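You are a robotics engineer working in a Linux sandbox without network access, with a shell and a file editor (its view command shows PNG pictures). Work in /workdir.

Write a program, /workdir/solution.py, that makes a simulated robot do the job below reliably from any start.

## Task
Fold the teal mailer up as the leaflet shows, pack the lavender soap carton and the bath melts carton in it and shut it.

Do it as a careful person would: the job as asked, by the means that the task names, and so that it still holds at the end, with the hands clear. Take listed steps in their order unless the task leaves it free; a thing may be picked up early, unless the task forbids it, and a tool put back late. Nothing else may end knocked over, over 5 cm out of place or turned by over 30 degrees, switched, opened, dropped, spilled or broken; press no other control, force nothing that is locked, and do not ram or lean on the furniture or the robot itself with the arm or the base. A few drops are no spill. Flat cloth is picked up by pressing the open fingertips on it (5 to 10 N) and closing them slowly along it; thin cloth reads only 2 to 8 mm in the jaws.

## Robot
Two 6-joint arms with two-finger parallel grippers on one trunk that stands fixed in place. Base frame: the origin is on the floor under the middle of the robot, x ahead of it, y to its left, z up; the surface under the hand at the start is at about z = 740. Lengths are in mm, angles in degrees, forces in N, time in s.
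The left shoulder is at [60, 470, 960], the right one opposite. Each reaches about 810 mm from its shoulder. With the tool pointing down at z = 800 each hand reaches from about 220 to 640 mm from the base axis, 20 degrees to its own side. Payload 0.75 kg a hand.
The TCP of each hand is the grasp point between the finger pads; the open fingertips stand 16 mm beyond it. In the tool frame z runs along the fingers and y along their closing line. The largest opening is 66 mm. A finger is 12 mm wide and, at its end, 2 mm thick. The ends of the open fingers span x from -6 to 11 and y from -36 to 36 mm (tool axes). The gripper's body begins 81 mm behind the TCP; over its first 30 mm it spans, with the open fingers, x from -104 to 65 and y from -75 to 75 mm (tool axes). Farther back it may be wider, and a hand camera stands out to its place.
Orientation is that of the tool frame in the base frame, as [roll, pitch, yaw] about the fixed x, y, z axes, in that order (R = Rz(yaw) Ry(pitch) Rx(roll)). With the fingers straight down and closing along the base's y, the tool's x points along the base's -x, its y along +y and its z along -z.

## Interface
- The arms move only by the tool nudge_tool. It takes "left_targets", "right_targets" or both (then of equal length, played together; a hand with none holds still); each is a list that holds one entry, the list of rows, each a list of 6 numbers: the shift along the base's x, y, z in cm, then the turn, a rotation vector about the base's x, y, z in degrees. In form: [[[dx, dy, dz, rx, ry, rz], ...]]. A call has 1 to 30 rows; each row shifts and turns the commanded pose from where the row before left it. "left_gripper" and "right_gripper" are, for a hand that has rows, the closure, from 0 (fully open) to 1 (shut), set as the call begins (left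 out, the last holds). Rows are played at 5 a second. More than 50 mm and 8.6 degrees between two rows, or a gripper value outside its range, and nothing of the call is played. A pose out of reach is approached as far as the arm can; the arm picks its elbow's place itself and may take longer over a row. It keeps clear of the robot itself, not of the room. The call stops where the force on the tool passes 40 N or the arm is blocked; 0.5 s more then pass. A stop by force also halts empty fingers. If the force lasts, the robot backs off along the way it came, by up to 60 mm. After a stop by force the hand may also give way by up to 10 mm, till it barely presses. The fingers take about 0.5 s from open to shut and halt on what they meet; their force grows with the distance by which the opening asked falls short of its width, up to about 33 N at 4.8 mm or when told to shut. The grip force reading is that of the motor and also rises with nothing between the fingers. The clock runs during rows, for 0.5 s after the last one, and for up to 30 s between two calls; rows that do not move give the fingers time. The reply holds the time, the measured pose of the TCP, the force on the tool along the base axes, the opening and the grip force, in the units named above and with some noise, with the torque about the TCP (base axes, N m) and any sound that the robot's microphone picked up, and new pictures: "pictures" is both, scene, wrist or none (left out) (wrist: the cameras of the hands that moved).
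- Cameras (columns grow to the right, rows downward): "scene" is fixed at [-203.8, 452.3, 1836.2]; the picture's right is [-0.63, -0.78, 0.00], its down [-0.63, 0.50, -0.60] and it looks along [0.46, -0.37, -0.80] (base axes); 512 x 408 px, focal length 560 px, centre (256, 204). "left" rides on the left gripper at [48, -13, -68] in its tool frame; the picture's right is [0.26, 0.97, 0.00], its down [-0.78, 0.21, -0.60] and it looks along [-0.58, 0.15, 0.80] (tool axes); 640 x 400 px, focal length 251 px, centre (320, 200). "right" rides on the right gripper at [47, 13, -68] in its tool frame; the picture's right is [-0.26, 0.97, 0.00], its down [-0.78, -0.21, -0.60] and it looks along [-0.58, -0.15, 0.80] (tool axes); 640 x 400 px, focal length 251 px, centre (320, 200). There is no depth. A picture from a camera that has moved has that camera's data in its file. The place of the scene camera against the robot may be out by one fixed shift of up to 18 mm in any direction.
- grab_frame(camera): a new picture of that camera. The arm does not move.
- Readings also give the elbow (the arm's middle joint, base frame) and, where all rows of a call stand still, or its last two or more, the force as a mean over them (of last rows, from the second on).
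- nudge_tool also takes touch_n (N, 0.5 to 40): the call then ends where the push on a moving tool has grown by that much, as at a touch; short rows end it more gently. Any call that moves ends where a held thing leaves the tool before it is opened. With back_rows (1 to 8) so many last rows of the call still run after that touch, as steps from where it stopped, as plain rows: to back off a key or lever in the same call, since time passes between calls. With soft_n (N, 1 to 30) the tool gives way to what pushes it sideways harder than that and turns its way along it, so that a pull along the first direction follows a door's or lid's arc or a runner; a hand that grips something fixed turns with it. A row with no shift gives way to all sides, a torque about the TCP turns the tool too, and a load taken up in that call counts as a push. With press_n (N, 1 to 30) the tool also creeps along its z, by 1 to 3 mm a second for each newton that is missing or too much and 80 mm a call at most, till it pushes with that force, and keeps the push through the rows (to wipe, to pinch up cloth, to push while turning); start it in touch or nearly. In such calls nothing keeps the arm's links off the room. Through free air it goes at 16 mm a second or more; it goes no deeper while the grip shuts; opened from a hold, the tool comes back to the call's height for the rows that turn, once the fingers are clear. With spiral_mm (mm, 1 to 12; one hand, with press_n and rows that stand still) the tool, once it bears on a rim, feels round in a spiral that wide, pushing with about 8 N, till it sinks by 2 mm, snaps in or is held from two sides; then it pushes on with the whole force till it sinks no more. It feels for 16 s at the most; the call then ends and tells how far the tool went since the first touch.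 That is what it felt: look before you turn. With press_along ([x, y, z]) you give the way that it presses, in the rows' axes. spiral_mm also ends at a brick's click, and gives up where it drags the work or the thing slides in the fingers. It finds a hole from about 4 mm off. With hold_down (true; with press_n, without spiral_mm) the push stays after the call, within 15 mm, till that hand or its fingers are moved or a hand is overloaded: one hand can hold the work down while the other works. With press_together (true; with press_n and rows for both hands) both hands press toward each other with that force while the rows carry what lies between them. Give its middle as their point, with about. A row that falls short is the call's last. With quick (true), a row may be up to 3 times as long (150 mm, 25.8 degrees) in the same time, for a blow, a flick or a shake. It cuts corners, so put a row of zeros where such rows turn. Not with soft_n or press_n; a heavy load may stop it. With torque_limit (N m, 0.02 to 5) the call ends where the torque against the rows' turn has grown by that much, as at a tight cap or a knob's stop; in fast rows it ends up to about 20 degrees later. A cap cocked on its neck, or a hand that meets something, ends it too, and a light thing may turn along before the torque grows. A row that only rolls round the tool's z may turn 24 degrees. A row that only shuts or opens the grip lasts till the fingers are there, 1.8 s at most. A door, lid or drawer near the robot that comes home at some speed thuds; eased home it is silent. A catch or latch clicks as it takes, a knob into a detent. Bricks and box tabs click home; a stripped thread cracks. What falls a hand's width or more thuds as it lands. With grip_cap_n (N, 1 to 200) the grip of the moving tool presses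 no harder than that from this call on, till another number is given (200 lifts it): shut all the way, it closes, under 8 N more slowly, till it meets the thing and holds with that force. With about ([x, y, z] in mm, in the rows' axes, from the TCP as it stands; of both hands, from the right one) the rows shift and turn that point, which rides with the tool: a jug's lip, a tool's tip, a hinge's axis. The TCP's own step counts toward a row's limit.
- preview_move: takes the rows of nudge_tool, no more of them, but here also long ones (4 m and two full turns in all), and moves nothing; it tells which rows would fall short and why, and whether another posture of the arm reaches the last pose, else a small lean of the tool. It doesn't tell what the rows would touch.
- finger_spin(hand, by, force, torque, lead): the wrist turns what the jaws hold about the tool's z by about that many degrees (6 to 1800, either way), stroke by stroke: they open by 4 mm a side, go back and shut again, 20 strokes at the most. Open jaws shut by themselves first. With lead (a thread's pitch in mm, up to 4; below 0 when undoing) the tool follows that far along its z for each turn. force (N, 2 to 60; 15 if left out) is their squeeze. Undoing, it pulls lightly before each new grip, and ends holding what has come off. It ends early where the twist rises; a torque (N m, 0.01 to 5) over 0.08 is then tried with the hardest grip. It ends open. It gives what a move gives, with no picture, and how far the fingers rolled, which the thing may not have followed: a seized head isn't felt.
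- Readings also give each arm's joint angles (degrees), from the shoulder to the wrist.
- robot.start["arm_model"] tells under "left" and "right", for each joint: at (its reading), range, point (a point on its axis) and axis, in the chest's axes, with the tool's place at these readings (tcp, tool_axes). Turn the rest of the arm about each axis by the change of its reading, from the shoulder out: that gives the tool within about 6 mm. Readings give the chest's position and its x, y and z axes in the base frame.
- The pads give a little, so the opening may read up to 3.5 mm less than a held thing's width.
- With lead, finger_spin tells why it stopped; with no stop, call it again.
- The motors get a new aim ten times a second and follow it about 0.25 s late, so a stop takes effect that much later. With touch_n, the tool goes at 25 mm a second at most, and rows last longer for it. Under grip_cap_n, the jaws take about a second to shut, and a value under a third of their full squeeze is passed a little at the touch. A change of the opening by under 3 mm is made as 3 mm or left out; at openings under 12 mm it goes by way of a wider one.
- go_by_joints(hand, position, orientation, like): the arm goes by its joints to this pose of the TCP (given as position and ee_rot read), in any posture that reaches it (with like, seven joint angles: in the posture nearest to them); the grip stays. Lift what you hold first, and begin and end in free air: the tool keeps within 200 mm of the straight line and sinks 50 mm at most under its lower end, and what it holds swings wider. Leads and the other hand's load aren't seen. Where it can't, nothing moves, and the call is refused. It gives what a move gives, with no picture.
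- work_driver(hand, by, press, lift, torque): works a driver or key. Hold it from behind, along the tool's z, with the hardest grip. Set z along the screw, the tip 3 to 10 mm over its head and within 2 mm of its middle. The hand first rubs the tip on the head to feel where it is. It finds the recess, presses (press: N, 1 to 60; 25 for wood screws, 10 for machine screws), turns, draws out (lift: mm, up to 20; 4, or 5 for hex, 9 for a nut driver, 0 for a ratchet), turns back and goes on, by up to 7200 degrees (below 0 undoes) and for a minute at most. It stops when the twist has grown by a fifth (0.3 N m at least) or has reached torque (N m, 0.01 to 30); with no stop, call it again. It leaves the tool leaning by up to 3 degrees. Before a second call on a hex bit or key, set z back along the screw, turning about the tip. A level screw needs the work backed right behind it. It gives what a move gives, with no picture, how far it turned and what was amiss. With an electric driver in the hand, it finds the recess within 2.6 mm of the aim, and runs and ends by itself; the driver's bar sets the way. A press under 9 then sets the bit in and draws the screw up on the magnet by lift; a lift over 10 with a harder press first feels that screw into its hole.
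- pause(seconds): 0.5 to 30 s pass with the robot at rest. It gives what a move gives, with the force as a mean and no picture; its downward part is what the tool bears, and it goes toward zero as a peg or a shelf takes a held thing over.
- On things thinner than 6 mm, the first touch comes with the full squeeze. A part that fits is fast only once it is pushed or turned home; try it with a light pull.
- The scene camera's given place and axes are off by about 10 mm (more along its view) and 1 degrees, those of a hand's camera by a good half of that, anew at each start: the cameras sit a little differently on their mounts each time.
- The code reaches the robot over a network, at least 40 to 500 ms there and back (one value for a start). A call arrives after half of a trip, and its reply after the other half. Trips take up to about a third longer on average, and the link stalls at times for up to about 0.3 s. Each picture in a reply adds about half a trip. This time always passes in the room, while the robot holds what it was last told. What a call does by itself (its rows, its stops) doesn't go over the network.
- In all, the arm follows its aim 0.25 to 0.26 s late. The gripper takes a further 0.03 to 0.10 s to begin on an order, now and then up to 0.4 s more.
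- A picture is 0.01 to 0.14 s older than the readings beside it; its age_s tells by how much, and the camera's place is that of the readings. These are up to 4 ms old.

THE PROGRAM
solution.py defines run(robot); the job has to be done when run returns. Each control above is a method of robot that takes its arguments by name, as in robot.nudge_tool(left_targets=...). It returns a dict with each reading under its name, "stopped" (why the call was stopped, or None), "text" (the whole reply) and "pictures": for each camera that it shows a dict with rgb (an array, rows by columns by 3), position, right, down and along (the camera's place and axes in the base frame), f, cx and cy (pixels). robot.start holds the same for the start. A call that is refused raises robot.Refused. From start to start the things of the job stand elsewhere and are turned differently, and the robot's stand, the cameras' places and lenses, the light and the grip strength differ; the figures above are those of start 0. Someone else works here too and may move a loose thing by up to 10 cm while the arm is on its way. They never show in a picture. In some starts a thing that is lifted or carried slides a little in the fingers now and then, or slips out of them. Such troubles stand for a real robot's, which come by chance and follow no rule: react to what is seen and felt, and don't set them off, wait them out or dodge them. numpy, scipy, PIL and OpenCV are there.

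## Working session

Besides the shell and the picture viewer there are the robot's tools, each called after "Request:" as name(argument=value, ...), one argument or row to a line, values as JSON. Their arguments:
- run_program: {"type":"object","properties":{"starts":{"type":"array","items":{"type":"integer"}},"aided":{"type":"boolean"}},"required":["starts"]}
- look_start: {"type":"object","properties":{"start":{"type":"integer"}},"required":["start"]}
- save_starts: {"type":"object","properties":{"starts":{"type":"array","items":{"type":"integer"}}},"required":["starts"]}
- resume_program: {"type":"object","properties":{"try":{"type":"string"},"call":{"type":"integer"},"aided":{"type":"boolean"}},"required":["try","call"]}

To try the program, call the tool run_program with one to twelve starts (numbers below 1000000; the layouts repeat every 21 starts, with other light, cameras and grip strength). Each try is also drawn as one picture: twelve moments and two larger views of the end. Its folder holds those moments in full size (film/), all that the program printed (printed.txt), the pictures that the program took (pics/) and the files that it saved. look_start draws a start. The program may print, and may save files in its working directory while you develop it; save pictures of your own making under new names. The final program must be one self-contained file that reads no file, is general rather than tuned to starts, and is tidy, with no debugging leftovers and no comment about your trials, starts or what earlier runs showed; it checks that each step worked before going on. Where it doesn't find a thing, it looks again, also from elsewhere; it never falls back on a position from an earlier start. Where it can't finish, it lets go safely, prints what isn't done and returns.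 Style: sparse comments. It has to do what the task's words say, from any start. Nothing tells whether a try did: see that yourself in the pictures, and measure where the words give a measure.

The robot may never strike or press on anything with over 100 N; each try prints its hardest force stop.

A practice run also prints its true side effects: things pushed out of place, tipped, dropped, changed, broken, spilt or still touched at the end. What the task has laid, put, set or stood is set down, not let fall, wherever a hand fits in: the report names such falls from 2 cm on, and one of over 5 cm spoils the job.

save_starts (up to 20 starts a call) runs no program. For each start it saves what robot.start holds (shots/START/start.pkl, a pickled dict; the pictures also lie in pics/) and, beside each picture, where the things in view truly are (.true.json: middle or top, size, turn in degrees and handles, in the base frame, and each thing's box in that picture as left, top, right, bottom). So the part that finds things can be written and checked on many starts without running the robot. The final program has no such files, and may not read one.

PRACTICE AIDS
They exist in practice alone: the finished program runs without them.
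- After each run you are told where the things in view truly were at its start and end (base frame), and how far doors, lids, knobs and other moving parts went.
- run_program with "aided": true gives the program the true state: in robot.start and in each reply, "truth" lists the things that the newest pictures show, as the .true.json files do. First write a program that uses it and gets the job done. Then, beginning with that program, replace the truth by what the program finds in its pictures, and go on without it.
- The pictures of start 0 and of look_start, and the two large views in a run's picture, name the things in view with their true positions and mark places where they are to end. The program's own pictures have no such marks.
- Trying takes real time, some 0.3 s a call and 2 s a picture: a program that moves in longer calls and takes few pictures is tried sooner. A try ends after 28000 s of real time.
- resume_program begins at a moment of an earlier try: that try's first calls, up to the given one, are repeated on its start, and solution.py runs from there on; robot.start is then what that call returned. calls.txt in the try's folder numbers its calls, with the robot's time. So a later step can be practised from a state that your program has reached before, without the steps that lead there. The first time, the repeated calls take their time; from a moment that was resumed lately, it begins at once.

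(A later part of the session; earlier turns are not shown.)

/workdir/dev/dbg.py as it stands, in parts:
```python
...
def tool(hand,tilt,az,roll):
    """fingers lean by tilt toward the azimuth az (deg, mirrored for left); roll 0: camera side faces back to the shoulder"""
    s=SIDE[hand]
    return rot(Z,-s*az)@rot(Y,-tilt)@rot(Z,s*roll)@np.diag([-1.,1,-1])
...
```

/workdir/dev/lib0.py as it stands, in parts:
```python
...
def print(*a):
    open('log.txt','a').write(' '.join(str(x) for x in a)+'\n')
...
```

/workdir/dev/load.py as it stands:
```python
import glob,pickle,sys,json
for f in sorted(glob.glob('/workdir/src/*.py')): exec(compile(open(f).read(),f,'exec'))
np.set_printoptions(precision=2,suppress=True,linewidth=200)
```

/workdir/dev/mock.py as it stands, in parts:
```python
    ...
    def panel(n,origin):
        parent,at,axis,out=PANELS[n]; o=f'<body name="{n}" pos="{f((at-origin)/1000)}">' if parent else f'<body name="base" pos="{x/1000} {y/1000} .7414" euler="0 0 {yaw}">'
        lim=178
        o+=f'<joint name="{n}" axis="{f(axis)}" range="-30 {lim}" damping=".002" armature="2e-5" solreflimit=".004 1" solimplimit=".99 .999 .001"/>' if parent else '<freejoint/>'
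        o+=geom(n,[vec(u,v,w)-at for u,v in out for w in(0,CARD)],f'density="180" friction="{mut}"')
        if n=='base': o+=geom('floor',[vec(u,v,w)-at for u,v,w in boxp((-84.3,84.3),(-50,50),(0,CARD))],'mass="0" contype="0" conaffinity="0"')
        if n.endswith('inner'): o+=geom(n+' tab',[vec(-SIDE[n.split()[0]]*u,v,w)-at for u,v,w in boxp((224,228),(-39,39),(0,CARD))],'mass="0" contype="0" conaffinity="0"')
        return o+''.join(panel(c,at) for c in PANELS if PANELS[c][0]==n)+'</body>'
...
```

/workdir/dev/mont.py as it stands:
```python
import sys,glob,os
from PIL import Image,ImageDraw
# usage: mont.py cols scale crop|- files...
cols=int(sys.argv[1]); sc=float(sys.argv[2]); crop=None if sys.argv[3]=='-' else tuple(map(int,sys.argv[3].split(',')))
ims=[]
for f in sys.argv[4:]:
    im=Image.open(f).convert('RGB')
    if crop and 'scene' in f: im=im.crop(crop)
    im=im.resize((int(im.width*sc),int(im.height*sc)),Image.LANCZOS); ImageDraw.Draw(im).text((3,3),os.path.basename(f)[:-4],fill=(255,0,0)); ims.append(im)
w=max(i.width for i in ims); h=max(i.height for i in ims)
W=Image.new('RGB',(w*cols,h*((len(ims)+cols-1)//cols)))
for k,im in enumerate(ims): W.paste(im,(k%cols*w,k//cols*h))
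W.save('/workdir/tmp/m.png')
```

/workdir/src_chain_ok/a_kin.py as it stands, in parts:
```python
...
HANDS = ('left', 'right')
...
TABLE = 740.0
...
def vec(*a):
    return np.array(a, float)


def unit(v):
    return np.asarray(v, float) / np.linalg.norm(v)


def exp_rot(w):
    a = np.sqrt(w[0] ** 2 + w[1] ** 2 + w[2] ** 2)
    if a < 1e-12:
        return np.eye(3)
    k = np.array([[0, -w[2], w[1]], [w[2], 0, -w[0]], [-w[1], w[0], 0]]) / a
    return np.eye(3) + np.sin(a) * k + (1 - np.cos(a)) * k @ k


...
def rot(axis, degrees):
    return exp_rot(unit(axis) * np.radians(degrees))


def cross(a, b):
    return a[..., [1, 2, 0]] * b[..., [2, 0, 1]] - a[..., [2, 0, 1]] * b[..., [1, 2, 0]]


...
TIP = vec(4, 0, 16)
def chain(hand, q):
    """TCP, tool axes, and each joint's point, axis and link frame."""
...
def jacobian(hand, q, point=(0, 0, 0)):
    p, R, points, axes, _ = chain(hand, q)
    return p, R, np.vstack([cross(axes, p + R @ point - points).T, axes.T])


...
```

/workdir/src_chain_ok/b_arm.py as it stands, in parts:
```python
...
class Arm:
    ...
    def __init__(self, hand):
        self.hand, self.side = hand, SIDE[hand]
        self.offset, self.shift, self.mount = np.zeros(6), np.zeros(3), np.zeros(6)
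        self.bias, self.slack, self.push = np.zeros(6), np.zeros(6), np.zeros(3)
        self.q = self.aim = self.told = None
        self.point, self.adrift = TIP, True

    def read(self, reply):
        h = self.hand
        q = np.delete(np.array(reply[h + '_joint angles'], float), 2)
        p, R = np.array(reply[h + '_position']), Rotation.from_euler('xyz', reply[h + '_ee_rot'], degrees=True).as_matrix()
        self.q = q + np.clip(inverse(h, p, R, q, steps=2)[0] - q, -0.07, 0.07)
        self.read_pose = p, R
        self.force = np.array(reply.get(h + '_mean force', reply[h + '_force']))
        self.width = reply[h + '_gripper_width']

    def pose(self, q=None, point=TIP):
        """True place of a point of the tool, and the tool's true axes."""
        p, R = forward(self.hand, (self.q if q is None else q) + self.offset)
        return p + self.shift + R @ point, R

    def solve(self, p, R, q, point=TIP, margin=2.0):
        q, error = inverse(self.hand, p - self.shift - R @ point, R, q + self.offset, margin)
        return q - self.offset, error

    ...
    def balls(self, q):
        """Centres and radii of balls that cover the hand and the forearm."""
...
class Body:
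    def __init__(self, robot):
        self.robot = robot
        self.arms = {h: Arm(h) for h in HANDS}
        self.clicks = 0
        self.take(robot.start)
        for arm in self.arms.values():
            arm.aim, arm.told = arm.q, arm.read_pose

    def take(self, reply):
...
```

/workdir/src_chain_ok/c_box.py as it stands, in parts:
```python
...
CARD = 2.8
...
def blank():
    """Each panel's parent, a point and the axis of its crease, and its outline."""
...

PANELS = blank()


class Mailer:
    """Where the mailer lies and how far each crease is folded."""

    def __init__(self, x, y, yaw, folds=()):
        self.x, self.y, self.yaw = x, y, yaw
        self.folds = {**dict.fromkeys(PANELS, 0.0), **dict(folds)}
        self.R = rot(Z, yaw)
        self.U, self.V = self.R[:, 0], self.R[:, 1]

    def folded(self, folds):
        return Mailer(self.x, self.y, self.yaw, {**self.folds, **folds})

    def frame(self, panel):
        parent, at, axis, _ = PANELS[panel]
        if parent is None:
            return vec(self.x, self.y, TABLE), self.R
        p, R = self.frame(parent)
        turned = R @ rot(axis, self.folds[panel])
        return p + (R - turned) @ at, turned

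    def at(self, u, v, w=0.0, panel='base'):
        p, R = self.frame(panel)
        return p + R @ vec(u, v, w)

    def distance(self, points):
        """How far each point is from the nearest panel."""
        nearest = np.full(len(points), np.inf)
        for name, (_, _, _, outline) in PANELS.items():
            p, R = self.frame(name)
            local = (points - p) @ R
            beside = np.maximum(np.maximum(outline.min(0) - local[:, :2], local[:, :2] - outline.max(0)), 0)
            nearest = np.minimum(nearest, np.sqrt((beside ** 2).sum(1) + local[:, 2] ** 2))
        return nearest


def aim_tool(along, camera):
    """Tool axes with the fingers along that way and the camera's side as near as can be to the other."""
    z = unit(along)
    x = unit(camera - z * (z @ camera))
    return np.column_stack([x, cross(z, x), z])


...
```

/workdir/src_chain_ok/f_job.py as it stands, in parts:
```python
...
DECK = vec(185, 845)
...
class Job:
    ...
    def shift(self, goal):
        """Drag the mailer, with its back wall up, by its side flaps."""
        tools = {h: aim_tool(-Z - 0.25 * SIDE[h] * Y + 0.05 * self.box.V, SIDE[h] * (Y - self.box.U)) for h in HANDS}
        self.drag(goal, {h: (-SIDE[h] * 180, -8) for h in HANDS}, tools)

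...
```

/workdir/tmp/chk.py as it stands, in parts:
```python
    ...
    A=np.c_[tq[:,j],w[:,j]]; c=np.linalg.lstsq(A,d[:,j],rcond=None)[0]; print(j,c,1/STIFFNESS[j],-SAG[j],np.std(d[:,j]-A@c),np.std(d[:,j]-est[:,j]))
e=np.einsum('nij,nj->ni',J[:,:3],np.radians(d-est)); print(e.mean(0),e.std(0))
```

```bash
cd /workdir; python3 dev/mont.py 3 0.85 - runs/061*/pics/{472_left,488_left,496_left,515_right}.png $(ls runs/059*/pics/*left.png | sed -n '2p;5p') runs/054*/pics/311_right.png $(ls runs/070*/pics/*_{left,right}.png | sed -n '2p;6p'); cat tmp/g.py | head -70; grep -n "def main" -A25 runs/009_start3/solution.py | tail -40
```

```text
exec(open('/workdir/dev/load.py').read())
np.set_printoptions(precision=0,suppress=True,linewidth=200)
j=Job.__new__(Job); a=Arm('right'); hand='right'
j.box=Mailer(405,0,-90,{'back':89,'lid':1}); side=j.box.U
def sols(p,R):
    out=[]
    for q0 in ((45,10,100,0,60,0),(10,10,100,110,60,0),(10,10,100,110,60,-110),(10,10,100,110,60,110),(10,10,100,0,-50,0)):
        q,e=a.solve(p,R,vec(*q0))
        if e<1 and not any(np.abs(q-o).max()<1 for o in out): out.append(q)
    return out
for g in (8,20):
 for sg in (-1,1):
  print(g,sg)
  for t in (0,45,90,128):
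    box=j.box.folded({'tuck':t}); up=box.frame('tuck')[1][:,1]
    R=aim_tool(-cos(g)*side-sin(g)*up,sg*up); p=box.at(54,265,1.4,'tuck'); print(' ',t,p,*sols(p,R))
for cam in (0,180):
  for ang,b in ((0,25),(70,8),(120,0),(166,0)):
    print(cam,ang,*sols(j.spot(hand,121,164,0,'wing',{'wing':ang}),j.tool(hand,66,b,cam)))
297:def main(robot):
298-    b=Body(robot); rng=np.random.default_rng(2); data=[]
299-    m=b.T['teal mailer']; c=vec(*m['centre']); Rb=rot(Z,m['yaw'])
300-    feat=np.array([c+Rb@vec(u,v,0) for u,v in[(225,55),(225,-55),(-225,55),(-225,-55),(140,-100),(-140,-100),(0,-120),(140,90),(-140,90),(130,190),(-130,190),(80,280),(-80,280),(85,0),(-85,0)]])
301-    body=np.array([[x,y,z] for x in(-104,65) for y in(-75,75) for z in(-81,-130)])
302-    home={h:inverse(h,vec(330,400*SIDE[h],980),tool(h,0,30,0),b.arms[h].q)[0] for h in HANDS}
303-    for h in HANDS: b.sync(h,home[h])
304-    for h in HANDS:
305-        s=SIDE[h]; k=0; a=b.arms[h]
306-        while k<24:
307-            tip=c+vec(rng.uniform(-100,150),s*rng.uniform(-80,260),rng.choice([40,70,120,200]))
308-            R=tool(h,rng.uniform(0,50),rng.uniform(-180,180),0); R=R@rot(Z,rng.uniform(-180,180))
309-            q,e=a.solve(tip,R,a.q,margin=5)
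310-            if e>0.5 or abs(q[3])>100 or q[4]<18 or abs(q[5])>140 or q[2]<25: continue
311-            p=tip-R@TIP; B=p+body@R.T
312-            if B[:,2].min()<790 or B[:,0].min()<200 or B[:,0].max()>600: continue
313-            cam=p+R@vec(47,-13*s,-68); d=(feat-cam)@R; zz=d@vec(-.58,.15*s,.8); u=d@vec(.26*s,.97,0)/zz*251; v=d@vec(-.78,.21*s,-.6)/zz*251
314-            if ((zz>0)&(abs(u)<310)&(v>-195)&(v<-30+abs(u)*.3)).sum()<5: continue
315-            if min(a.pose(a.aim+(q-a.aim)*t)[0][2] for t in np.linspace(0,1,12))<775: continue
316-            b.move(**{h:[Way(q=q),Way()]},grip={h:[66,66,0,30][k%4]},step=35,turn=8); show(b,'at',h); k+=1
317-            if k%3==0: b.settle(h); show(b,'  settled',h)
318-            data.append((h,dict(b.reply,pictures=robot.grab_frame(camera=h)['pictures'])))
319-        b.move(**{h:[Way(q=home[h])]},step=35,turn=8,grip={h:0})
320-    pickle.dump(data,open('data.pkl','wb'))
321-    for x,y,t,az,r in((330,290,0,40,0),(330,290,25,90,60)):
322-        P={h:vec(x,y*SIDE[h],800) for h in HANDS}
```

View /workdir/tmp/m.png

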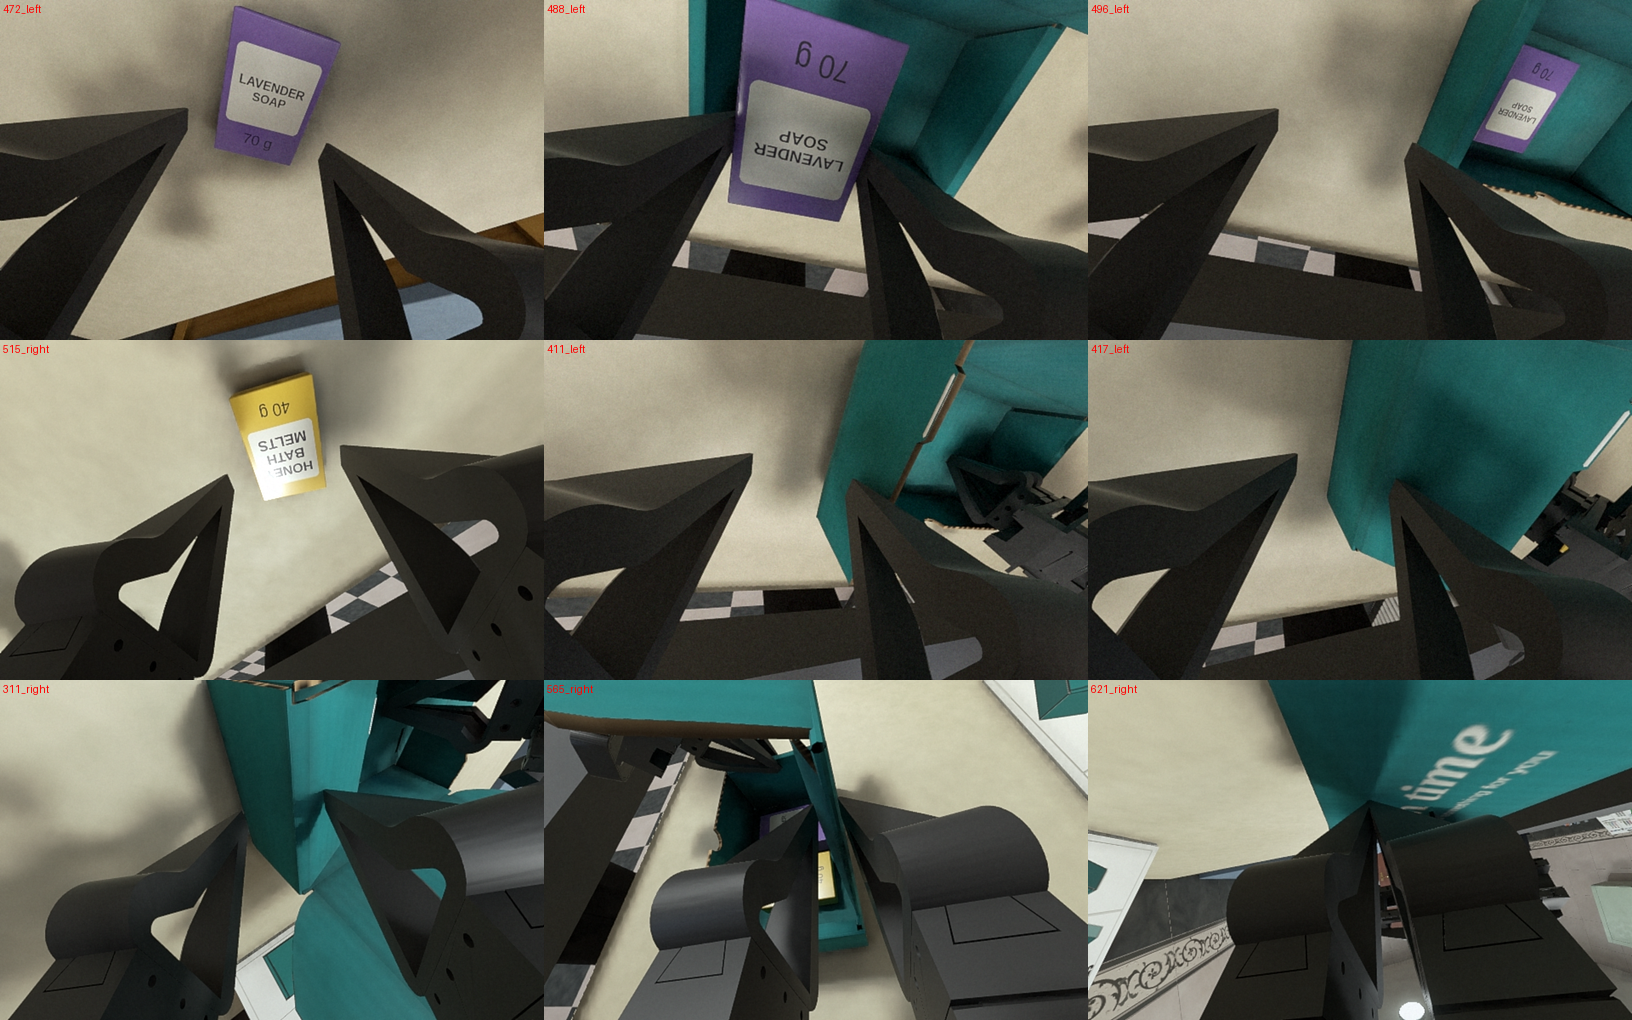

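```bash
cd /workdir; python3 - <<'E'
import re
s=open('src/c_box.py').read()
old=s[s.index('PANELS = blank()'):s.index('def aim_tool')]
new='''PANELS = blank()
NAMES = list(PANELS)
CREASES = NAMES[1:]


class Mailer:
    """Where the mailer lies and how far each crease is folded."""

    def __init__(self, x, y, yaw, folds=()):
        self.x, self.y, self.yaw = x, y, yaw
        self.folds = {**dict.fromkeys(CREASES, 0.0), **dict(folds)}
        self.R = rot(Z, yaw)
        self.U, self.V = self.R[:, 0], self.R[:, 1]
        self.frames = {'base': (vec(x, y, TABLE), self.R)}

    def folded(self, folds):
        return Mailer(self.x, self.y, self.yaw, {**self.folds, **folds})

    def state(self):
        return vec(self.x, self.y, self.yaw, *(self.folds[n] for n in CREASES))

    @staticmethod
    def of(state):
        return Mailer(*state[:3], zip(CREASES, state[3:]))

    def frame(self, panel):
        if panel not in self.frames:
            parent, at, axis, _ = PANELS[panel]
            p, R = self.frame(parent)
            turned = R @ exp_rot(axis * np.radians(self.folds[panel]))
            self.frames[panel] = p + (R - turned) @ at, turned
        return self.frames[panel]

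    def all_frames(self):
        return map(np.array, zip(*map(self.frame, NAMES)))

    def at(self, u, v, w=0.0, panel='base'):
        p, R = self.frame(panel)
        return p + R @ vec(u, v, w)

    def distance(self, points):
        """How far each point is from the nearest panel."""
        nearest = np.full(len(points), np.inf)
        for name, (_, _, _, outline) in PANELS.items():
            p, R = self.frame(name)
            local = (points - p) @ R
            beside = np.maximum(np.maximum(outline.min(0) - local[:, :2], local[:, :2] - outline.max(0)), 0)
            nearest = np.minimum(nearest, np.sqrt((beside ** 2).sum(1) + local[:, 2] ** 2))
        return nearest


'''
open('src/c_box.py','w').write(s.replace(old,new))
E
cat > src/d_see.py <<'E'


# ---------------------------------------------------------------- seeing

def outline_samples(step=5.0):
    """Points along every panel's outline: panel number, place and outward normal."""
    rows = []
    for k, (_, _, _, outline) in enumerate(PANELS.values()):
        sense = np.sign(cv2.contourArea(outline.astype('f4'), True))
        for a, b in zip(outline, np.roll(outline, -1, 0)):
            n = int(np.linalg.norm(b - a) / step)
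            rows += [(k, *(a + (b - a) * (i + 0.5) / n), *(sense * unit(b - a)[::-1] * (1, -1))) for i in range(n)]
    rows = np.array(rows)
    return rows[:, 0].astype(int), rows[:, 1:3], rows[:, 3:]


def panel_chart():
    """Picture of the flat blank, four pixels to the mm, that holds each panel's number."""
    chart = np.full((2401, 2401), -1, np.int32)
    for k, (_, _, _, outline) in enumerate(PANELS.values()):
        cv2.fillPoly(chart, [np.round(outline * 4 + 1200).astype(np.int32)], k)
    return chart.astype(np.int8)


def carried(crease, panel):
    return panel is not None and (panel == crease or carried(crease, PANELS[panel][0]))


EDGE_PANEL, EDGE_POINT, EDGE_NORMAL = outline_samples()
CHART = panel_chart()
CARRIED = np.array([[carried(c, n) for c in CREASES] for n in NAMES])
ARM_DOUBT = np.r_[[2.0] * 6, [3.0] * 3, [5.0] * 3, [0.6] * 3]
SCENE_DOUBT = vec(12, 12, 12, 1, 1, 1)


def camera_pose(picture):
    axes = np.column_stack([picture[k] for k in ('right', 'down', 'along')])
    return np.array(picture['position'], float), Rotation.from_matrix(axes).as_matrix()


class View:
    """One picture, sorted into teal, plainly not teal, and too dark to tell."""

    def __init__(self, picture, arm, scene):
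        self.arm, self.scene, self.given = arm, scene, camera_pose(picture)
        self.f, self.centre = picture['f'], vec(picture['cx'] - 0.5, picture['cy'] - 0.5)
        self.rgb = cv2.GaussianBlur(picture['rgb'].astype('f4'), (0, 0), 0.7)
        r, g, b = np.moveaxis(self.rgb, 2, 0)
        self.chroma = (g + b) / 2 - r
        ratio = (np.minimum(g, b + 8) - r) / (g + 12)
        self.kind = (ratio > 0.3).astype('f4') - ((ratio < 0.12) & (r > 0.42 * np.percentile(r, 97)))
        self.wobble, self.doubt = np.zeros(6), vec(0.1, 0.1, 0.1, 0.01, 0.01, 0.01)
        if arm:
            self.q, self.width = arm.q, arm.width
            self.doubt = vec(0.5, 0.5, 0.5, 0.12, 0.12, 0.12) * (1 + np.linalg.norm(arm.push) / 5)
        self.place()

    def place(self):
        """Work out the camera's true pose, and how it moves with each figure of the calibration."""
        if self.arm:
            arm = self.arm
            p, R, points, axes, _ = chain(arm.hand, self.q + arm.offset)
            eye = p + R @ (arm.camera[0] + arm.mount[:3])
            self.rates = np.zeros((6, 15))
            self.rates[:, :6] = np.vstack([np.radians(cross(axes, eye - points).T), axes.T])
            self.rates[:3, 6:9], self.rates[:3, 9:12], self.rates[3:, 12:] = np.eye(3), R, R
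            eye, axes = eye + arm.shift, R @ exp_rot(np.radians(arm.mount[3:])) @ arm.camera[1]
        else:
            eye, axes = self.given[0] + self.scene[:3], exp_rot(np.radians(self.scene[3:])) @ self.given[1]
            self.rates = np.eye(6)
        self.eye, self.axes = eye + self.wobble[:3], exp_rot(np.radians(self.wobble[3:])) @ axes

    def project(self, points):
        d = (points - self.eye) @ self.axes
        return d[..., :2] / np.maximum(d[..., 2:], 1) * self.f + self.centre, d[..., 2]

    def rays(self, pixels):
        return np.c_[(pixels - self.centre) / self.f, np.ones(len(pixels))] @ self.axes.T

    def sample(self, image, pixels):
        return map_coordinates(image, [pixels[..., 1], pixels[..., 0]], order=1)

    def faces(self, box):
        """Origin and axes of each panel's face toward the camera."""
        p, R = box.all_frames()
        return p + R[:, :, 2] * CARD * (np.sum((self.eye - p) * R[:, :, 2], 1, keepdims=True) > CARD / 2), R

    def covered(self, box, rays):
        """Which rays meet which panel."""
        p, R = self.faces(box)
        eye, d = np.einsum('kji,kj->ki', R, self.eye - p)[:, :, None], R.transpose(0, 2, 1) @ rays.T
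        depth = -eye[:, 2] / (d[:, 2] + 1e-12)
        u, v = (np.clip((eye[:, i] + depth * d[:, i]) * 4 + 1200.5, 0, 2400).astype(int) for i in (0, 1))
        return (CHART[v, u] == np.arange(len(p))[:, None]) & (depth > 0)

    def edges(self, box, reach):
        """Match the mailer's silhouette with steps from teal to table, at most reach mm away.

        Gives each matched point's panel, place, gap in pixels, search range, and pixels per mm of its shift."""
        p, R = (a[EDGE_PANEL] for a in self.faces(box))
        P, N = p + np.einsum('nij,nj->ni', R[:, :, :2], EDGE_POINT), np.einsum('nij,nj->ni', R[:, :, :2], EDGE_NORMAL)
        x, depth = self.project(P)
        n = (self.project(P + cross(R[:, :, 2], N))[0] - x)[:, ::-1] * (1, -1)
        n *= (np.sign(np.sum(n * (self.project(P + N)[0] - x), 1)) / (np.linalg.norm(n, axis=1) + 1e-9))[:, None]
        i = np.flatnonzero((depth > 25) & np.all((x > 2) & (x < np.array(self.kind.shape[::-1]) - 3), 1))
        i = i[~np.any([self.covered(box, self.rays(x[i] + d * n[i])).any(0) for d in (0.7, 2, 4)], 0)]
        limit = np.clip(reach * self.f / depth[i], 1.5, 50)
        s = np.arange(-np.ceil(limit.max(initial=2)) - 4, np.ceil(limit.max(initial=2)) + 4.1, 0.5)
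        line = x[i, None] + n[i, None] * s[:, None]
        chroma, kind, k = self.sample(self.chroma, line), self.sample(self.kind, line), np.arange(8, len(s) - 8)
        fall = chroma[:, k - 1] - chroma[:, k + 1]
        outside = np.minimum(kind[:, k + 5], kind[:, k + 8])
        peak = (fall >= chroma[:, k - 2] - chroma[:, k]) & (fall >= chroma[:, k] - chroma[:, k + 2])
        fit = peak * (kind[:, k - 5] > 0.5) * (outside < -0.5) * (np.abs(s[k]) <= limit[:, None]) * fall / (1 + 4 * (s[k] / limit[:, None]) ** 2)
        found = np.flatnonzero(fit.max(1, initial=0) > 1)
        i, j = i[found], k[fit[found].argmax(1)]
        a, b, c = (chroma[found, j + d - 1] - chroma[found, j + d + 1] for d in (-1, 0, 1))
        gap = s[j] + 0.25 * (c - a) / (2 * b - a - c + 1e-6)
        rate = np.c_[n[i] * self.f, -np.sum(n[i] * (x[i] - self.centre), 1)] @ self.axes.T / depth[i, None]
        return EDGE_PANEL[i], P[i], gap, limit[found], rate


def box_rates(box, panels, points, rate):
    """How these points' pictures move with the mailer's place and each of its creases."""
    columns = [rate[:, 0], rate[:, 1], np.radians(cross(points - box.at(0, 0), rate)[:, 2])]
    for k, crease in enumerate(CREASES):
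        (p, R), (_, at, axis, _) = box.frame(crease), PANELS[crease]
        columns.append(np.radians(cross(points - p - R @ at, rate) @ (R @ axis)) * CARRIED[panels, k])
    return np.column_stack(columns)


class Sight:
    """Fits the mailer, and while it lies flat also the arms' and cameras' errors, to pictures."""

    def __init__(self, arms):
        self.errors = np.zeros(36)
        self.certainty = np.diag(np.r_[ARM_DOUBT, ARM_DOUBT, SCENE_DOUBT] ** -2)
        self.slots = {'left': np.arange(15), 'right': np.arange(15, 30), None: np.arange(30, 36)}
        for hand, start in zip(HANDS, (0, 15)):
            arms[hand].offset, arms[hand].shift, arms[hand].mount = np.split(self.errors[start:start + 15], (6, 9))

    def view(self, picture, arm=None):
        return View(picture, arm, self.errors[30:])

    def fit(self, expected, doubt, views, box=None, reaches=(12, 8, 5, 3, 2, 2), learn=False):
        """Gives the mailer that fits best, and how unsure each of its figures stays."""
        box, known, size = box or expected, self.errors.copy(), 55 + 6 * len(views)
        prior = np.diag(np.concatenate([doubt, np.ones(36)] + [view.doubt for view in views]) ** -2)
        prior[19:55, 19:55] = self.certainty
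        for reach in reaches:
            H = prior.copy()
            g = prior @ np.concatenate([expected.state() - box.state(), known - self.errors] + [-view.wobble for view in views])
            for k, view in enumerate(views):
                panels, points, gap, limit, rate = view.edges(box, reach)
                J = np.zeros((len(gap), size))
                J[:, :19] = box_rates(box, panels, points, rate)
                J[:, 55 + 6 * k:61 + 6 * k] = moved = -np.c_[rate, np.radians(cross(points - view.eye, rate))]
                J[:, 19 + self.slots[view.arm and view.arm.hand]] = moved @ view.rates
                scale = np.maximum(limit / 3, 0.8)
                weight = 0.3 / (scale ** 2 + gap ** 2)
                H += J.T @ (J * weight[:, None])
                g += J.T @ (weight * gap)
                view.gap = gap
            spread = np.linalg.inv(H)
            step = spread @ g
            box = Mailer.of(box.state() + step[:19])
            self.errors += step[19:55]
            for view, change in zip(views, step[55:].reshape(-1, 6)):
                view.wobble += change
                view.place()
        if learn:
            self.certainty = np.linalg.inv(spread[19:55, 19:55])
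        else:
            self.errors[:] = known
        return box, np.sqrt(np.diag(spread))[:19]
E
python3 - <<'E'
s=open('/workdir/src/b_arm.py').read()
s=s.replace("""        self.q = self.aim = self.told = None
""","""        self.q = self.aim = self.told = self.camera = None
""")
s=s.replace("""        for arm in self.arms.values():
            arm.aim, arm.told = arm.q, arm.read_pose
""","""        for hand, arm in self.arms.items():
            (p, R), (eye, axes) = arm.read_pose, camera_pose(robot.start['pictures'][hand])
            arm.aim, arm.told, arm.camera = arm.q, arm.read_pose, (R.T @ (eye - p), R.T @ axes)
""")
open('/workdir/src/b_arm.py','w').write(s)
E
cat > dev/t_cal.py <<'E'
exec(open('/workdir/dev/load.py').read())
import time
def setup(st):
    start=pickle.load(open(f'shots/{st}/start.pkl','rb'))
    class R: pass
    r=R(); r.start=start; b=Body(r); return b,Sight(b.arms)
FLAT=np.r_[30,30,10,[.2]*16]
for st,cen,yaw in((3,(303,68),-90),(15,(348,19),-96.4)):
  data=pickle.load(open(f'runs/009_start{st}/data.pkl','rb'))
  for sel in (range(24),range(0,24,3),range(1,24,3),range(2,24,3),range(0,24,6)):
    b,S=setup(st); views=[S.view(b.robot.start['pictures']['scene'])]
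    for k,(h,r) in enumerate(data):
        if k%24 in sel: b.arms[h].read(r); views.append(S.view(r['pictures'][h],b.arms[h]))
    t=time.time()
    box,sd=S.fit(Mailer(*cen,yaw),FLAT,views,reaches=(30,25,20,15,10,7,5,3,2,2,2),learn=True)
    print(st,len(views),box.state()[:3],sd[:3],round(time.time()-t,1),'res',np.round(np.median([np.median(abs(v.gap)) for v in views if len(v.gap)]),2),'wob',np.array([v.wobble for v in views[1:]]).std(0))
    for h in HANDS: print('   ',h[0],S.errors[S.slots[h]].round(1))
    print('    s',S.errors[30:].round(1))
    tips=np.array([(b.arms[h].read(r),(b.arms[h].pose()[0]-box.at(0,0))@box.R)[1] for h,r in data])
    if len(sel)==24: ref=tips; print([len(v.gap) for v in views])
    else: print('    tip diff rms',np.sqrt(((tips-ref)**2).mean(0)),'max',abs(tips-ref).max(0))
E
python3 dev/t_cal.py
```

```text
3 49 [305.36  64.2  -90.51] [2.16 2.35 0.24] 3.1 res 0.23 wob [0.18 0.16 0.24 0.05 0.04 0.04]
    l [ 1.1  0.5 -0.  -2.2 -2.8 -0.3 -2.5 -1.5  0.8 -6.8 -1.6  9.3 -0.5  0.5  0.1]
    r [-0.2  0.4 -0.3 -1.8  1.6 -0.2  1.2  1.4  0.6  4.4  3.9 -3.8 -0.4 -0.5 -0.1]
    s [ 19.5   1.3 -10.7  -1.1   0.3  -1.2]
[224, 101, 160, 130, 70, 183, 148, 60, 79, 175, 165, 66, 63, 167, 156, 106, 93, 216, 111, 138, 88, 141, 127, 72, 110, 83, 142, 130, 70, 189, 197, 117, 133, 124, 198, 135, 103, 120, 190, 121, 175, 223, 231, 114, 87, 176, 122, 130, 224]
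3 17 [305.81  64.55 -90.38] [2.33 2.41 0.26] 0.8 res 0.25 wob [0.13 0.17 0.26 0.04 0.05 0.03]
    l [ 1.   0.5  0.  -2.2 -2.8 -0.2 -2.3 -1.8  0.4 -5.9 -1.8  8.1 -0.4  0.3  0.1]
    r [-0.2  0.6 -0.6 -1.9  1.8 -0.3  1.1  1.8  0.6  4.9  3.8 -3.9 -0.4 -0.6 -0.1]
    s [ 17.7   0.8 -10.9  -1.1   0.2  -1.1]
    tip diff rms [0.34 0.21 0.79] max [1.05 0.4  1.31]
3 17 [306.02  64.48 -90.49] [2.35 2.4  0.26] 0.7 res 0.23 wob [0.14 0.17 0.19 0.05 0.04 0.04]
    l [ 1.1  0.4 -0.1 -2.1 -2.7 -0.3 -2.4 -1.1 -0.6 -7.4 -2.   8.9 -0.5  0.7  0.1]
    r [-0.2  0.5 -0.3 -1.7  1.5 -0.3  1.2  1.1  1.9  4.   4.2 -3.4 -0.3 -0.5 -0.1]
    s [ 19.1   0.9 -10.9  -1.    0.2  -1.2]
    tip diff rms [0.32 0.27 0.34] max [0.59 0.55 0.71]
3 17 [306.04  64.36 -90.55] [2.31 2.42 0.26] 0.8 res 0.23 wob [0.18 0.13 0.26 0.06 0.04 0.04]
    l [ 1.2  0.6 -0.2 -2.4 -2.7 -0.3 -2.5 -1.7  0.4 -6.1 -1.1  8.6 -0.3  0.5  0.1]
    r [-0.2  0.2 -0.2 -1.8  1.6 -0.2  1.3  1.6 -0.6  4.1  3.8 -3.9 -0.4 -0.5 -0.1]
    s [ 19.6   1.6 -11.   -1.1   0.1  -1.2]
    tip diff rms [0.42 0.36 0.63] max [0.89 0.88 1.28]
3 9 [304.52  64.77 -90.45] [2.95 2.79 0.33] 0.4 res 0.17 wob [0.05 0.1  0.15 0.02 0.03 0.03]
    l [ 1.2  0.4  0.  -2.2 -2.6 -0.2 -2.2 -1.3 -0.5 -5.6 -1.3  9.2 -0.4  0.2  0.1]
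    r [-0.1  0.5 -0.5 -1.8  1.7 -0.2  1.2  1.2  1.4  4.9  3.7 -3.3 -0.5 -0.6 -0. ]
    s [ 17.    1.  -11.   -1.    0.1  -1.1]
    tip diff rms [0.4  0.27 0.78] max [1.32 0.61 1.3 ]
15 49 [352.36  15.84 -96.49] [2.15 2.43 0.25] 2.5 res 0.2 wob [0.16 0.17 0.19 0.05 0.05 0.03]
    l [-0.3  0.  -0.2  1.3 -1.1 -0.   0.1 -1.2 -0.2  1.1  6.5 -0.1 -0.1 -0.5 -0.1]
    r [  0.8  -0.   -0.2  -3.1  -0.7   2.6  -0.2   0.8  -0.4   3.   -6.4 -12.1  -0.    0.1   0.3]
    s [  0.6   7.3 -10.3  -1.    0.6  -0.2]
[302, 112, 240, 172, 103, 262, 249, 122, 56, 133, 121, 129, 159, 129, 178, 118, 81, 211, 190, 100, 137, 241, 260, 122, 109, 202, 204, 124, 132, 205, 134, 115, 151, 222, 115, 160, 159, 165, 136, 91, 192, 176, 182, 176, 196, 209, 190, 205, 105]
15 17 [351.41  15.68 -96.44] [2.27 2.49 0.26] 0.7 res 0.22 wob [0.15 0.11 0.15 0.04 0.03 0.04]
    l [-0.3 -0.2  0.   1.4 -1.2 -0.   0.1 -1.  -0.3  0.9  6.7  0.2 -0.1 -0.4 -0.1]
    r [  0.9   0.   -0.3  -3.1  -0.6   2.6  -0.2   0.6   0.    3.3  -6.2 -11.7   0.   -0.    0.3]
    s [  1.    7.  -10.3  -0.9   0.7  -0.2]
    tip diff rms [0.32 0.23 0.47] max [0.74 0.5  0.91]
15 17 [352.16  16.41 -96.45] [2.34 2.55 0.26] 0.8 res 0.19 wob [0.1  0.1  0.13 0.04 0.02 0.02]
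    l [-0.4 -0.1 -0.   1.4 -1.2  0.   0.1 -1.2 -0.9  1.2  6.1 -0.4 -0.2 -0.4 -0.1]
    r [  0.8   0.1  -0.3  -2.9  -0.7   2.5  -0.2   0.8   1.3   2.6  -6.2 -11.4   0.1   0.1   0.3]
    s [  1.    7.7 -10.3  -0.9   0.6  -0.2]
    tip diff rms [0.27 0.2  0.71] max [0.52 0.45 1.27]
15 17 [351.93  16.23 -96.49] [2.29 2.47 0.26] 0.7 res 0.2 wob [0.18 0.2  0.19 0.06 0.06 0.03]
    l [-0.3  0.2 -0.3  1.3 -1.   0.   0.1 -1.1  0.1  1.5  6.1 -0.4 -0.1 -0.5 -0.1]
    r [  0.9  -0.   -0.1  -3.   -0.8   2.6  -0.2   0.7  -0.1   3.   -6.8 -11.6  -0.1   0.1   0.3]
    s [  0.8   7.7 -10.3  -0.9   0.6  -0.2]
    tip diff rms [0.39 0.47 0.34] max [0.76 0.92 0.83]
15 9 [352.68  15.83 -96.58] [3.03 2.71 0.34] 0.4 res 0.24 wob [0.08 0.09 0.13 0.04 0.02 0.04]
    l [-0.4  0.  -0.2  1.3 -1.2 -0.2  0.  -1.1  0.4  0.9  6.5  0.1 -0.1 -0.3 -0.1]
    r [  0.8   0.2  -0.3  -3.1  -0.7   2.6  -0.1   0.6   0.9   3.1  -6.  -11.6   0.   -0.    0.3]
    s [  0.4   7.4 -10.3  -0.9   0.6  -0.3]
    tip diff rms [0.3  0.4  0.43] max [0.64 0.83 0.72]
```

```bash
cd /workdir; cat > dev/t_tip.py <<'E'
exec(open('/workdir/dev/t_cal.py').read().split('for st,')[0])
tiles=[]
for st,cen,yaw in((3,(303,68),-90),(15,(348,19),-96.4)):
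    data=pickle.load(open(f'runs/009_start{st}/data.pkl','rb'))
    b,S=setup(st); views=[S.view(b.robot.start['pictures']['scene'])]
    for k,(h,r) in enumerate(data):
        b.arms[h].read(r); views.append(S.view(r['pictures'][h],b.arms[h]))
    box,sd=S.fit(Mailer(*cen,yaw),FLAT,views,reaches=(30,25,20,15,10,7,5,3,2,2,2),learn=True)
    for k in (0,24):
        h,r=data[k]; v=views[k+1]; a=b.arms[h]; a.read(r); v.wobble*=0; v.place()
        im=cv2.resize(r['pictures'][h]['rgb'],None,fx=6,fy=6,interpolation=cv2.INTER_CUBIC)
        im=(255*(im/255)**.6).astype('u1')
        for s in (-1,1):
            for x,c in ((9,(255,0,0)),(0,(0,0,255)),(-2,(255,255,0))):
                px=v.project(a.pose(point=vec(x,s*a.width/2,16))[0])[0]; q=((px+.5)*6).round().astype(int)
                cv2.circle(im,tuple(map(int,q)),3,c,-1)
                if x==9: q0=q
            tiles.append(im[q0[1]-130:q0[1]+170,q0[0]-150:q0[0]+150])
cv2.imwrite('tmp/m.png',np.vstack([np.hstack(tiles[:4]),np.hstack(tiles[4:])])[...,::-1])
E
python3 dev/t_tip.py
```

```text
(no output)
```

View /workdir/tmp/m.png

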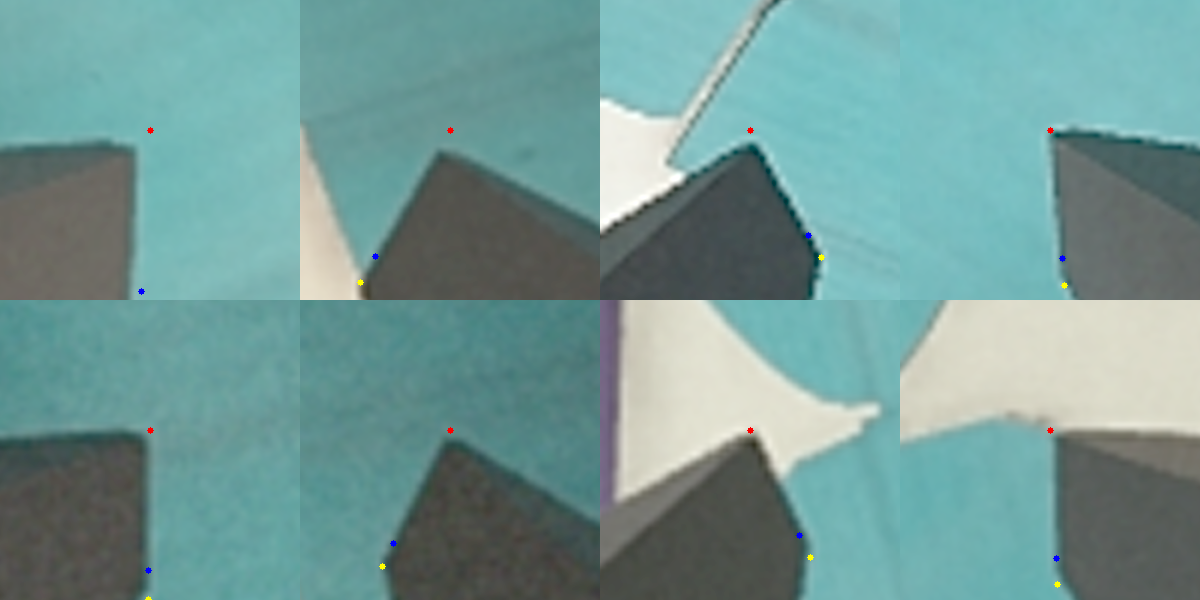

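```bash
cd /workdir; cat > dev/t_sel.py <<'E'
exec(open('/workdir/dev/t_cal.py').read().split('for st,')[0])
exec(open('/workdir/dev/dbg.py').read().split('def tool')[1].split('def run')[0].join(['def tool','']))
rng=np.random.default_rng(0)
lay=[]
for st in range(21):
    T={}
    for f in glob.glob(f'shots/{st}/pics/*.true.json'): T.update({x['name']:x for x in json.load(open(f))['things']})
    m=T['teal mailer']; lay.append(Mailer(*m['centre'][:2],m['yaw']))
    print(st,m['centre'][:2],m['yaw'],*[(T[n]['centre'][:2],T[n]['yaw']) for n in T if 'carton' in n],[(T[n]['centre'][:2],T[n]['yaw'],T[n]['size']) for n in T if 'leaf' in n and 'centre' in T[n]])
b,S=setup(3); pic=b.robot.start['pictures']
work={h:[] for h in HANDS}
for d in ('054','059','061','063','070','072'):
    for m in pickle.load(open(glob.glob(f'runs/{d}_*/moves.pkl')[0],'rb')):
        for h in HANDS:
            if m[h]['moved']: work[h].append(m[h]['q'])
W=np.array(work['left']+work['right'])[::6]; print(len(W))
a=b.arms['right']; a.width=66
G=[]
for q in W:
    p,R,J=jacobian('right',q,TIP); g=np.zeros((3,18)); g[:,3:9]=np.radians(J[:3]); g[:,9:12]=np.eye(3); g[:2,:2]=-np.eye(2); g[:,2]=-np.radians(cross(Z,p-vec(330,0,0))); G.append(g)
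G=np.vstack(G); GG=G.T@G/len(W)
def info(q,box):
    a.q=q; v=V; v.q=q; v.place()
    p,R=(x[EDGE_PANEL] for x in v.faces(box))
    P,N=p+np.einsum('nij,nj->ni',R[:,:,:2],EDGE_POINT),np.einsum('nij,nj->ni',R[:,:,:2],EDGE_NORMAL)
    P,N=P[OUT],N[OUT]
    x,d=v.project(P); n=(v.project(P+cross(np.tile(Z,(len(N),1)),N))[0]-x)[:,::-1]*(1,-1); n/=np.linalg.norm(n,axis=1)[:,None]+1e-9
    i=(d>25)&(x[:,0]>5)&(x[:,0]<635)&(x[:,1]>5)&((x[:,1]<120)|((abs(x[:,0]-335)<55+(x[:,1]-130)*.3)&(x[:,1]<395)))&(P[:,0]>190)&(P[:,1]<110)
    rate=np.c_[n[i]*v.f,-np.sum(n[i]*(x[i]-v.centre),1)]@v.axes.T/d[i,None]
    M=-np.c_[rate,np.radians(cross(P[i]-v.eye,rate))]; H=M.T@M*.3/.64
    H=H-H@np.linalg.solve(H+np.diag(vec(.5,.5,.5,.12,.12,.12)**-2),H)
    K=np.zeros((6,18)); K[:,3:]=v.rates; K[:2,:2]=-np.eye(2); K[:3,2]=-np.radians(cross(Z,v.eye-vec(330,0,0))); K[5,2]=-1
    return K.T@H@K
V=S.view(pic['right'],a)
Q=EDGE_POINT+4*EDGE_NORMAL; OUT=CHART[(Q[:,1]*4+1200).astype(int),(Q[:,0]*4+1200).astype(int)]<0
def clear(q):
    c,r=a.balls(q)
    return min((c[:,2]-r).min()-790,(-c[:,1]-r).min()-35,(np.linalg.norm(np.maximum(c[:,[0,2]]-DECK,0),axis=1)-r).min()-35,570-(c[:,0]+r).max())
C=[]
while len(C)<500:
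    R=tool('right',rng.uniform(0,60),rng.uniform(-180,180),0)@rot(Z,rng.uniform(-180,180))
    q,e=a.solve(vec(rng.uniform(250,500),rng.uniform(-330,-80),rng.choice([805,830,880,950])),R,vec(35,20,100,0,60,0),margin=8)
    if e>.5 or abs(q[3])>100 or q[4]<20 or abs(q[5])>125 or q[2]<25 or clear(q)<0: continue
    if np.trace(info(q,lay[15])[:2,:2])<1.5: continue
    C.append((q,np.array([info(q,x) for x in lay])))
pickle.dump((C,GG),open('tmp/cand.pkl','wb'))
P0=np.diag(np.r_[100,100,50,ARM_DOUBT]**-2.)
def cost(sel): 
    e=np.sqrt(np.einsum('lij,ji->l',np.linalg.inv(P0+sum(C[k][1] for k in sel)),GG)); return np.sqrt((e**2).mean()),e.max()
sel=[]
for n in range(8):
    sel.append(min(range(len(C)),key=lambda k:cost(sel+[k])[0]))
    for it in range(2):
        for i in range(len(sel)): sel[i]=min(range(len(C)),key=lambda k:cost(sel[:i]+[k]+sel[i+1:])[0])
    print(n+1,cost(sel),sel)
    if n in(5,6):
        for k in sel: p,R=a.pose(C[k][0]); print('   ',C[k][0].round(),p.round(),R[:,2],R[:,0])
E
time python3 dev/t_sel.py
```

```text
0 [256.0, 21.0] -76.0 ([407.0, 252.0], 133.0) ([447.0, -205.0], -151.0) []
1 [375.0, 124.0] -87.0 ([542.0, 460.0], 20.0) ([445.0, -170.0], 129.0) []
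2 [350.0, -44.0] 26.0 ([589.0, 337.0], -71.0) ([415.0, -281.0], 41.0) []
3 [303.0, 68.0] -90.0 ([456.0, 439.0], -54.0) ([558.0, -111.0], 90.0) []
4 [394.0, -86.0] 53.0 ([581.0, 403.0], -7.0) ([595.0, -174.0], -72.0) []
5 [316.0, -83.0] -93.0 ([471.0, 272.0], 158.0) ([479.0, -293.0], 49.0) []
6 [316.0, -99.0] -124.0 ([464.0, 170.0], -92.0) ([432.0, -434.0], -76.0) []
7 [300.0, -89.0] -62.0 ([533.0, 170.0], 22.0) ([594.0, -296.0], -92.0) []
8 [299.0, -43.0] -65.0 ([574.0, 165.0], 53.0) ([514.0, -342.0], -55.0) []
9 [296.0, 6.0] -123.0 ([341.0, 318.0], 131.0) ([338.0, -290.0], -126.0) []
10 [305.0, 35.0] -127.0 ([542.0, 227.0], 121.0) ([310.0, -218.0], -154.0) []
11 [346.0, -169.0] -109.0 ([397.0, 188.0], -5.0) ([397.0, -433.0], 5.0) []
12 [328.0, -29.0] -66.0 ([345.0, 297.0], -80.0) ([418.0, -393.0], 52.0) []
13 [323.0, 162.0] -89.0 ([576.0, 294.0], 135.0) ([495.0, -261.0], 167.0) []
14 [308.0, -130.0] -101.0 ([420.0, 263.0], 120.0) ([417.0, -412.0], 115.0) []
15 [348.0, 19.0] -96.0 ([535.0, 204.0], 55.0) ([442.0, -269.0], -25.0) []
16 [327.0, 35.0] -122.0 ([380.0, 497.0], -108.0) ([393.0, -262.0], 37.0) []
17 [308.0, -80.0] -70.0 ([481.0, 200.0], -11.0) ([383.0, -400.0], 9.0) []
18 [372.0, -116.0] -57.0 ([537.0, 125.0], -45.0) ([422.0, -406.0], -148.0) []
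19 [295.0, -127.0] -102.0 ([327.0, 265.0], 107.0) ([518.0, -425.0], 53.0) []
20 [296.0, -79.0] -69.0 ([514.0, 170.0], 142.0) ([507.0, -313.0], 57.0) []
86
1 (np.float64(10.723411297513104), np.float64(11.052470728151416)) [172]
2 (np.float64(4.3136028781316185), np.float64(5.688601447053134)) [164, 299]
3 (np.float64(1.8753982789125572), np.float64(3.0418493586342508)) [164, 469, 350]
4 (np.float64(1.3115613545567064), np.float64(2.040653571145359)) [164, 64, 496, 408]
5 (np.float64(1.113842381103381), np.float64(1.5347423629304564)) [107, 64, 496, 408, 283]
6 (np.float64(0.995751071057908), np.float64(1.2836981662782179)) [272, 178, 496, 290, 283, 29]
    [28. 40. 77. 43. 88. 87.] [ 384. -128.  880.] [-0.57  0.48 -0.67] [-0.12  0.76  0.64]
    [  3.  12. 145.  86.  49. -56.] [ 329. -291.  830.] [ 0.16  0.76 -0.63] [-0.97  0.25  0.06]
    [ 35.  41.  84.   6. 102. -56.] [ 320. -267.  830.] [-0.66 -0.32 -0.68] [ 0.11 -0.93  0.34]
    [  34.   39.   77.   33.   57. -122.] [460. -90. 830.] [-0.11  0.48 -0.87] [ 0.73 -0.56 -0.4 ]
    [39. 28. 97.  3. 25. 11.] [ 474. -124.  830.] [ 0.36  0.32 -0.87] [-0.8  -0.37 -0.47]
    [ 74.  -7. 136. -69.  54.  -9.] [ 306. -217.  950.] [ 0.8   0.05 -0.6 ] [ 0.39 -0.8   0.46]
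7 (np.float64(0.9120703355534838), np.float64(1.3090603329524015)) [281, 178, 496, 290, 283, 29, 139]
    [ 17.  34. 102.  57.  71. 111.] [ 387. -190.  830.] [-0.38  0.71 -0.59] [0.69 0.64 0.33]
    [  3.  12. 145.  86.  49. -56.] [ 329. -291.  830.] [ 0.16  0.76 -0.63] [-0.97  0.25  0.06]
    [ 35.  41.  84.   6. 102. -56.] [ 320. -267.  830.] [-0.66 -0.32 -0.68] [ 0.11 -0.93  0.34]
    [  34.   39.   77.   33.   57. -122.] [460. -90. 830.] [-0.11  0.48 -0.87] [ 0.73 -0.56 -0.4 ]
    [39. 28. 97.  3. 25. 11.] [ 474. -124.  830.] [ 0.36  0.32 -0.87] [-0.8  -0.37 -0.47]
    [ 74.  -7. 136. -69.  54.  -9.] [ 306. -217.  950.] [ 0.8   0.05 -0.6 ] [ 0.39 -0.8   0.46]
    [ 58.  36.  98. -52.  60. -74.] [ 422. -178.  805.] [ 0.57 -0.37 -0.73] [ 0.75 -0.12  0.65]
8 (np.float64(0.8493275537292213), np.float64(1.117444845710816)) [281, 178, 496, 290, 283, 29, 139, 72]
real	0m21.821s
user	0m21.825s
sys	0m0.176s
```

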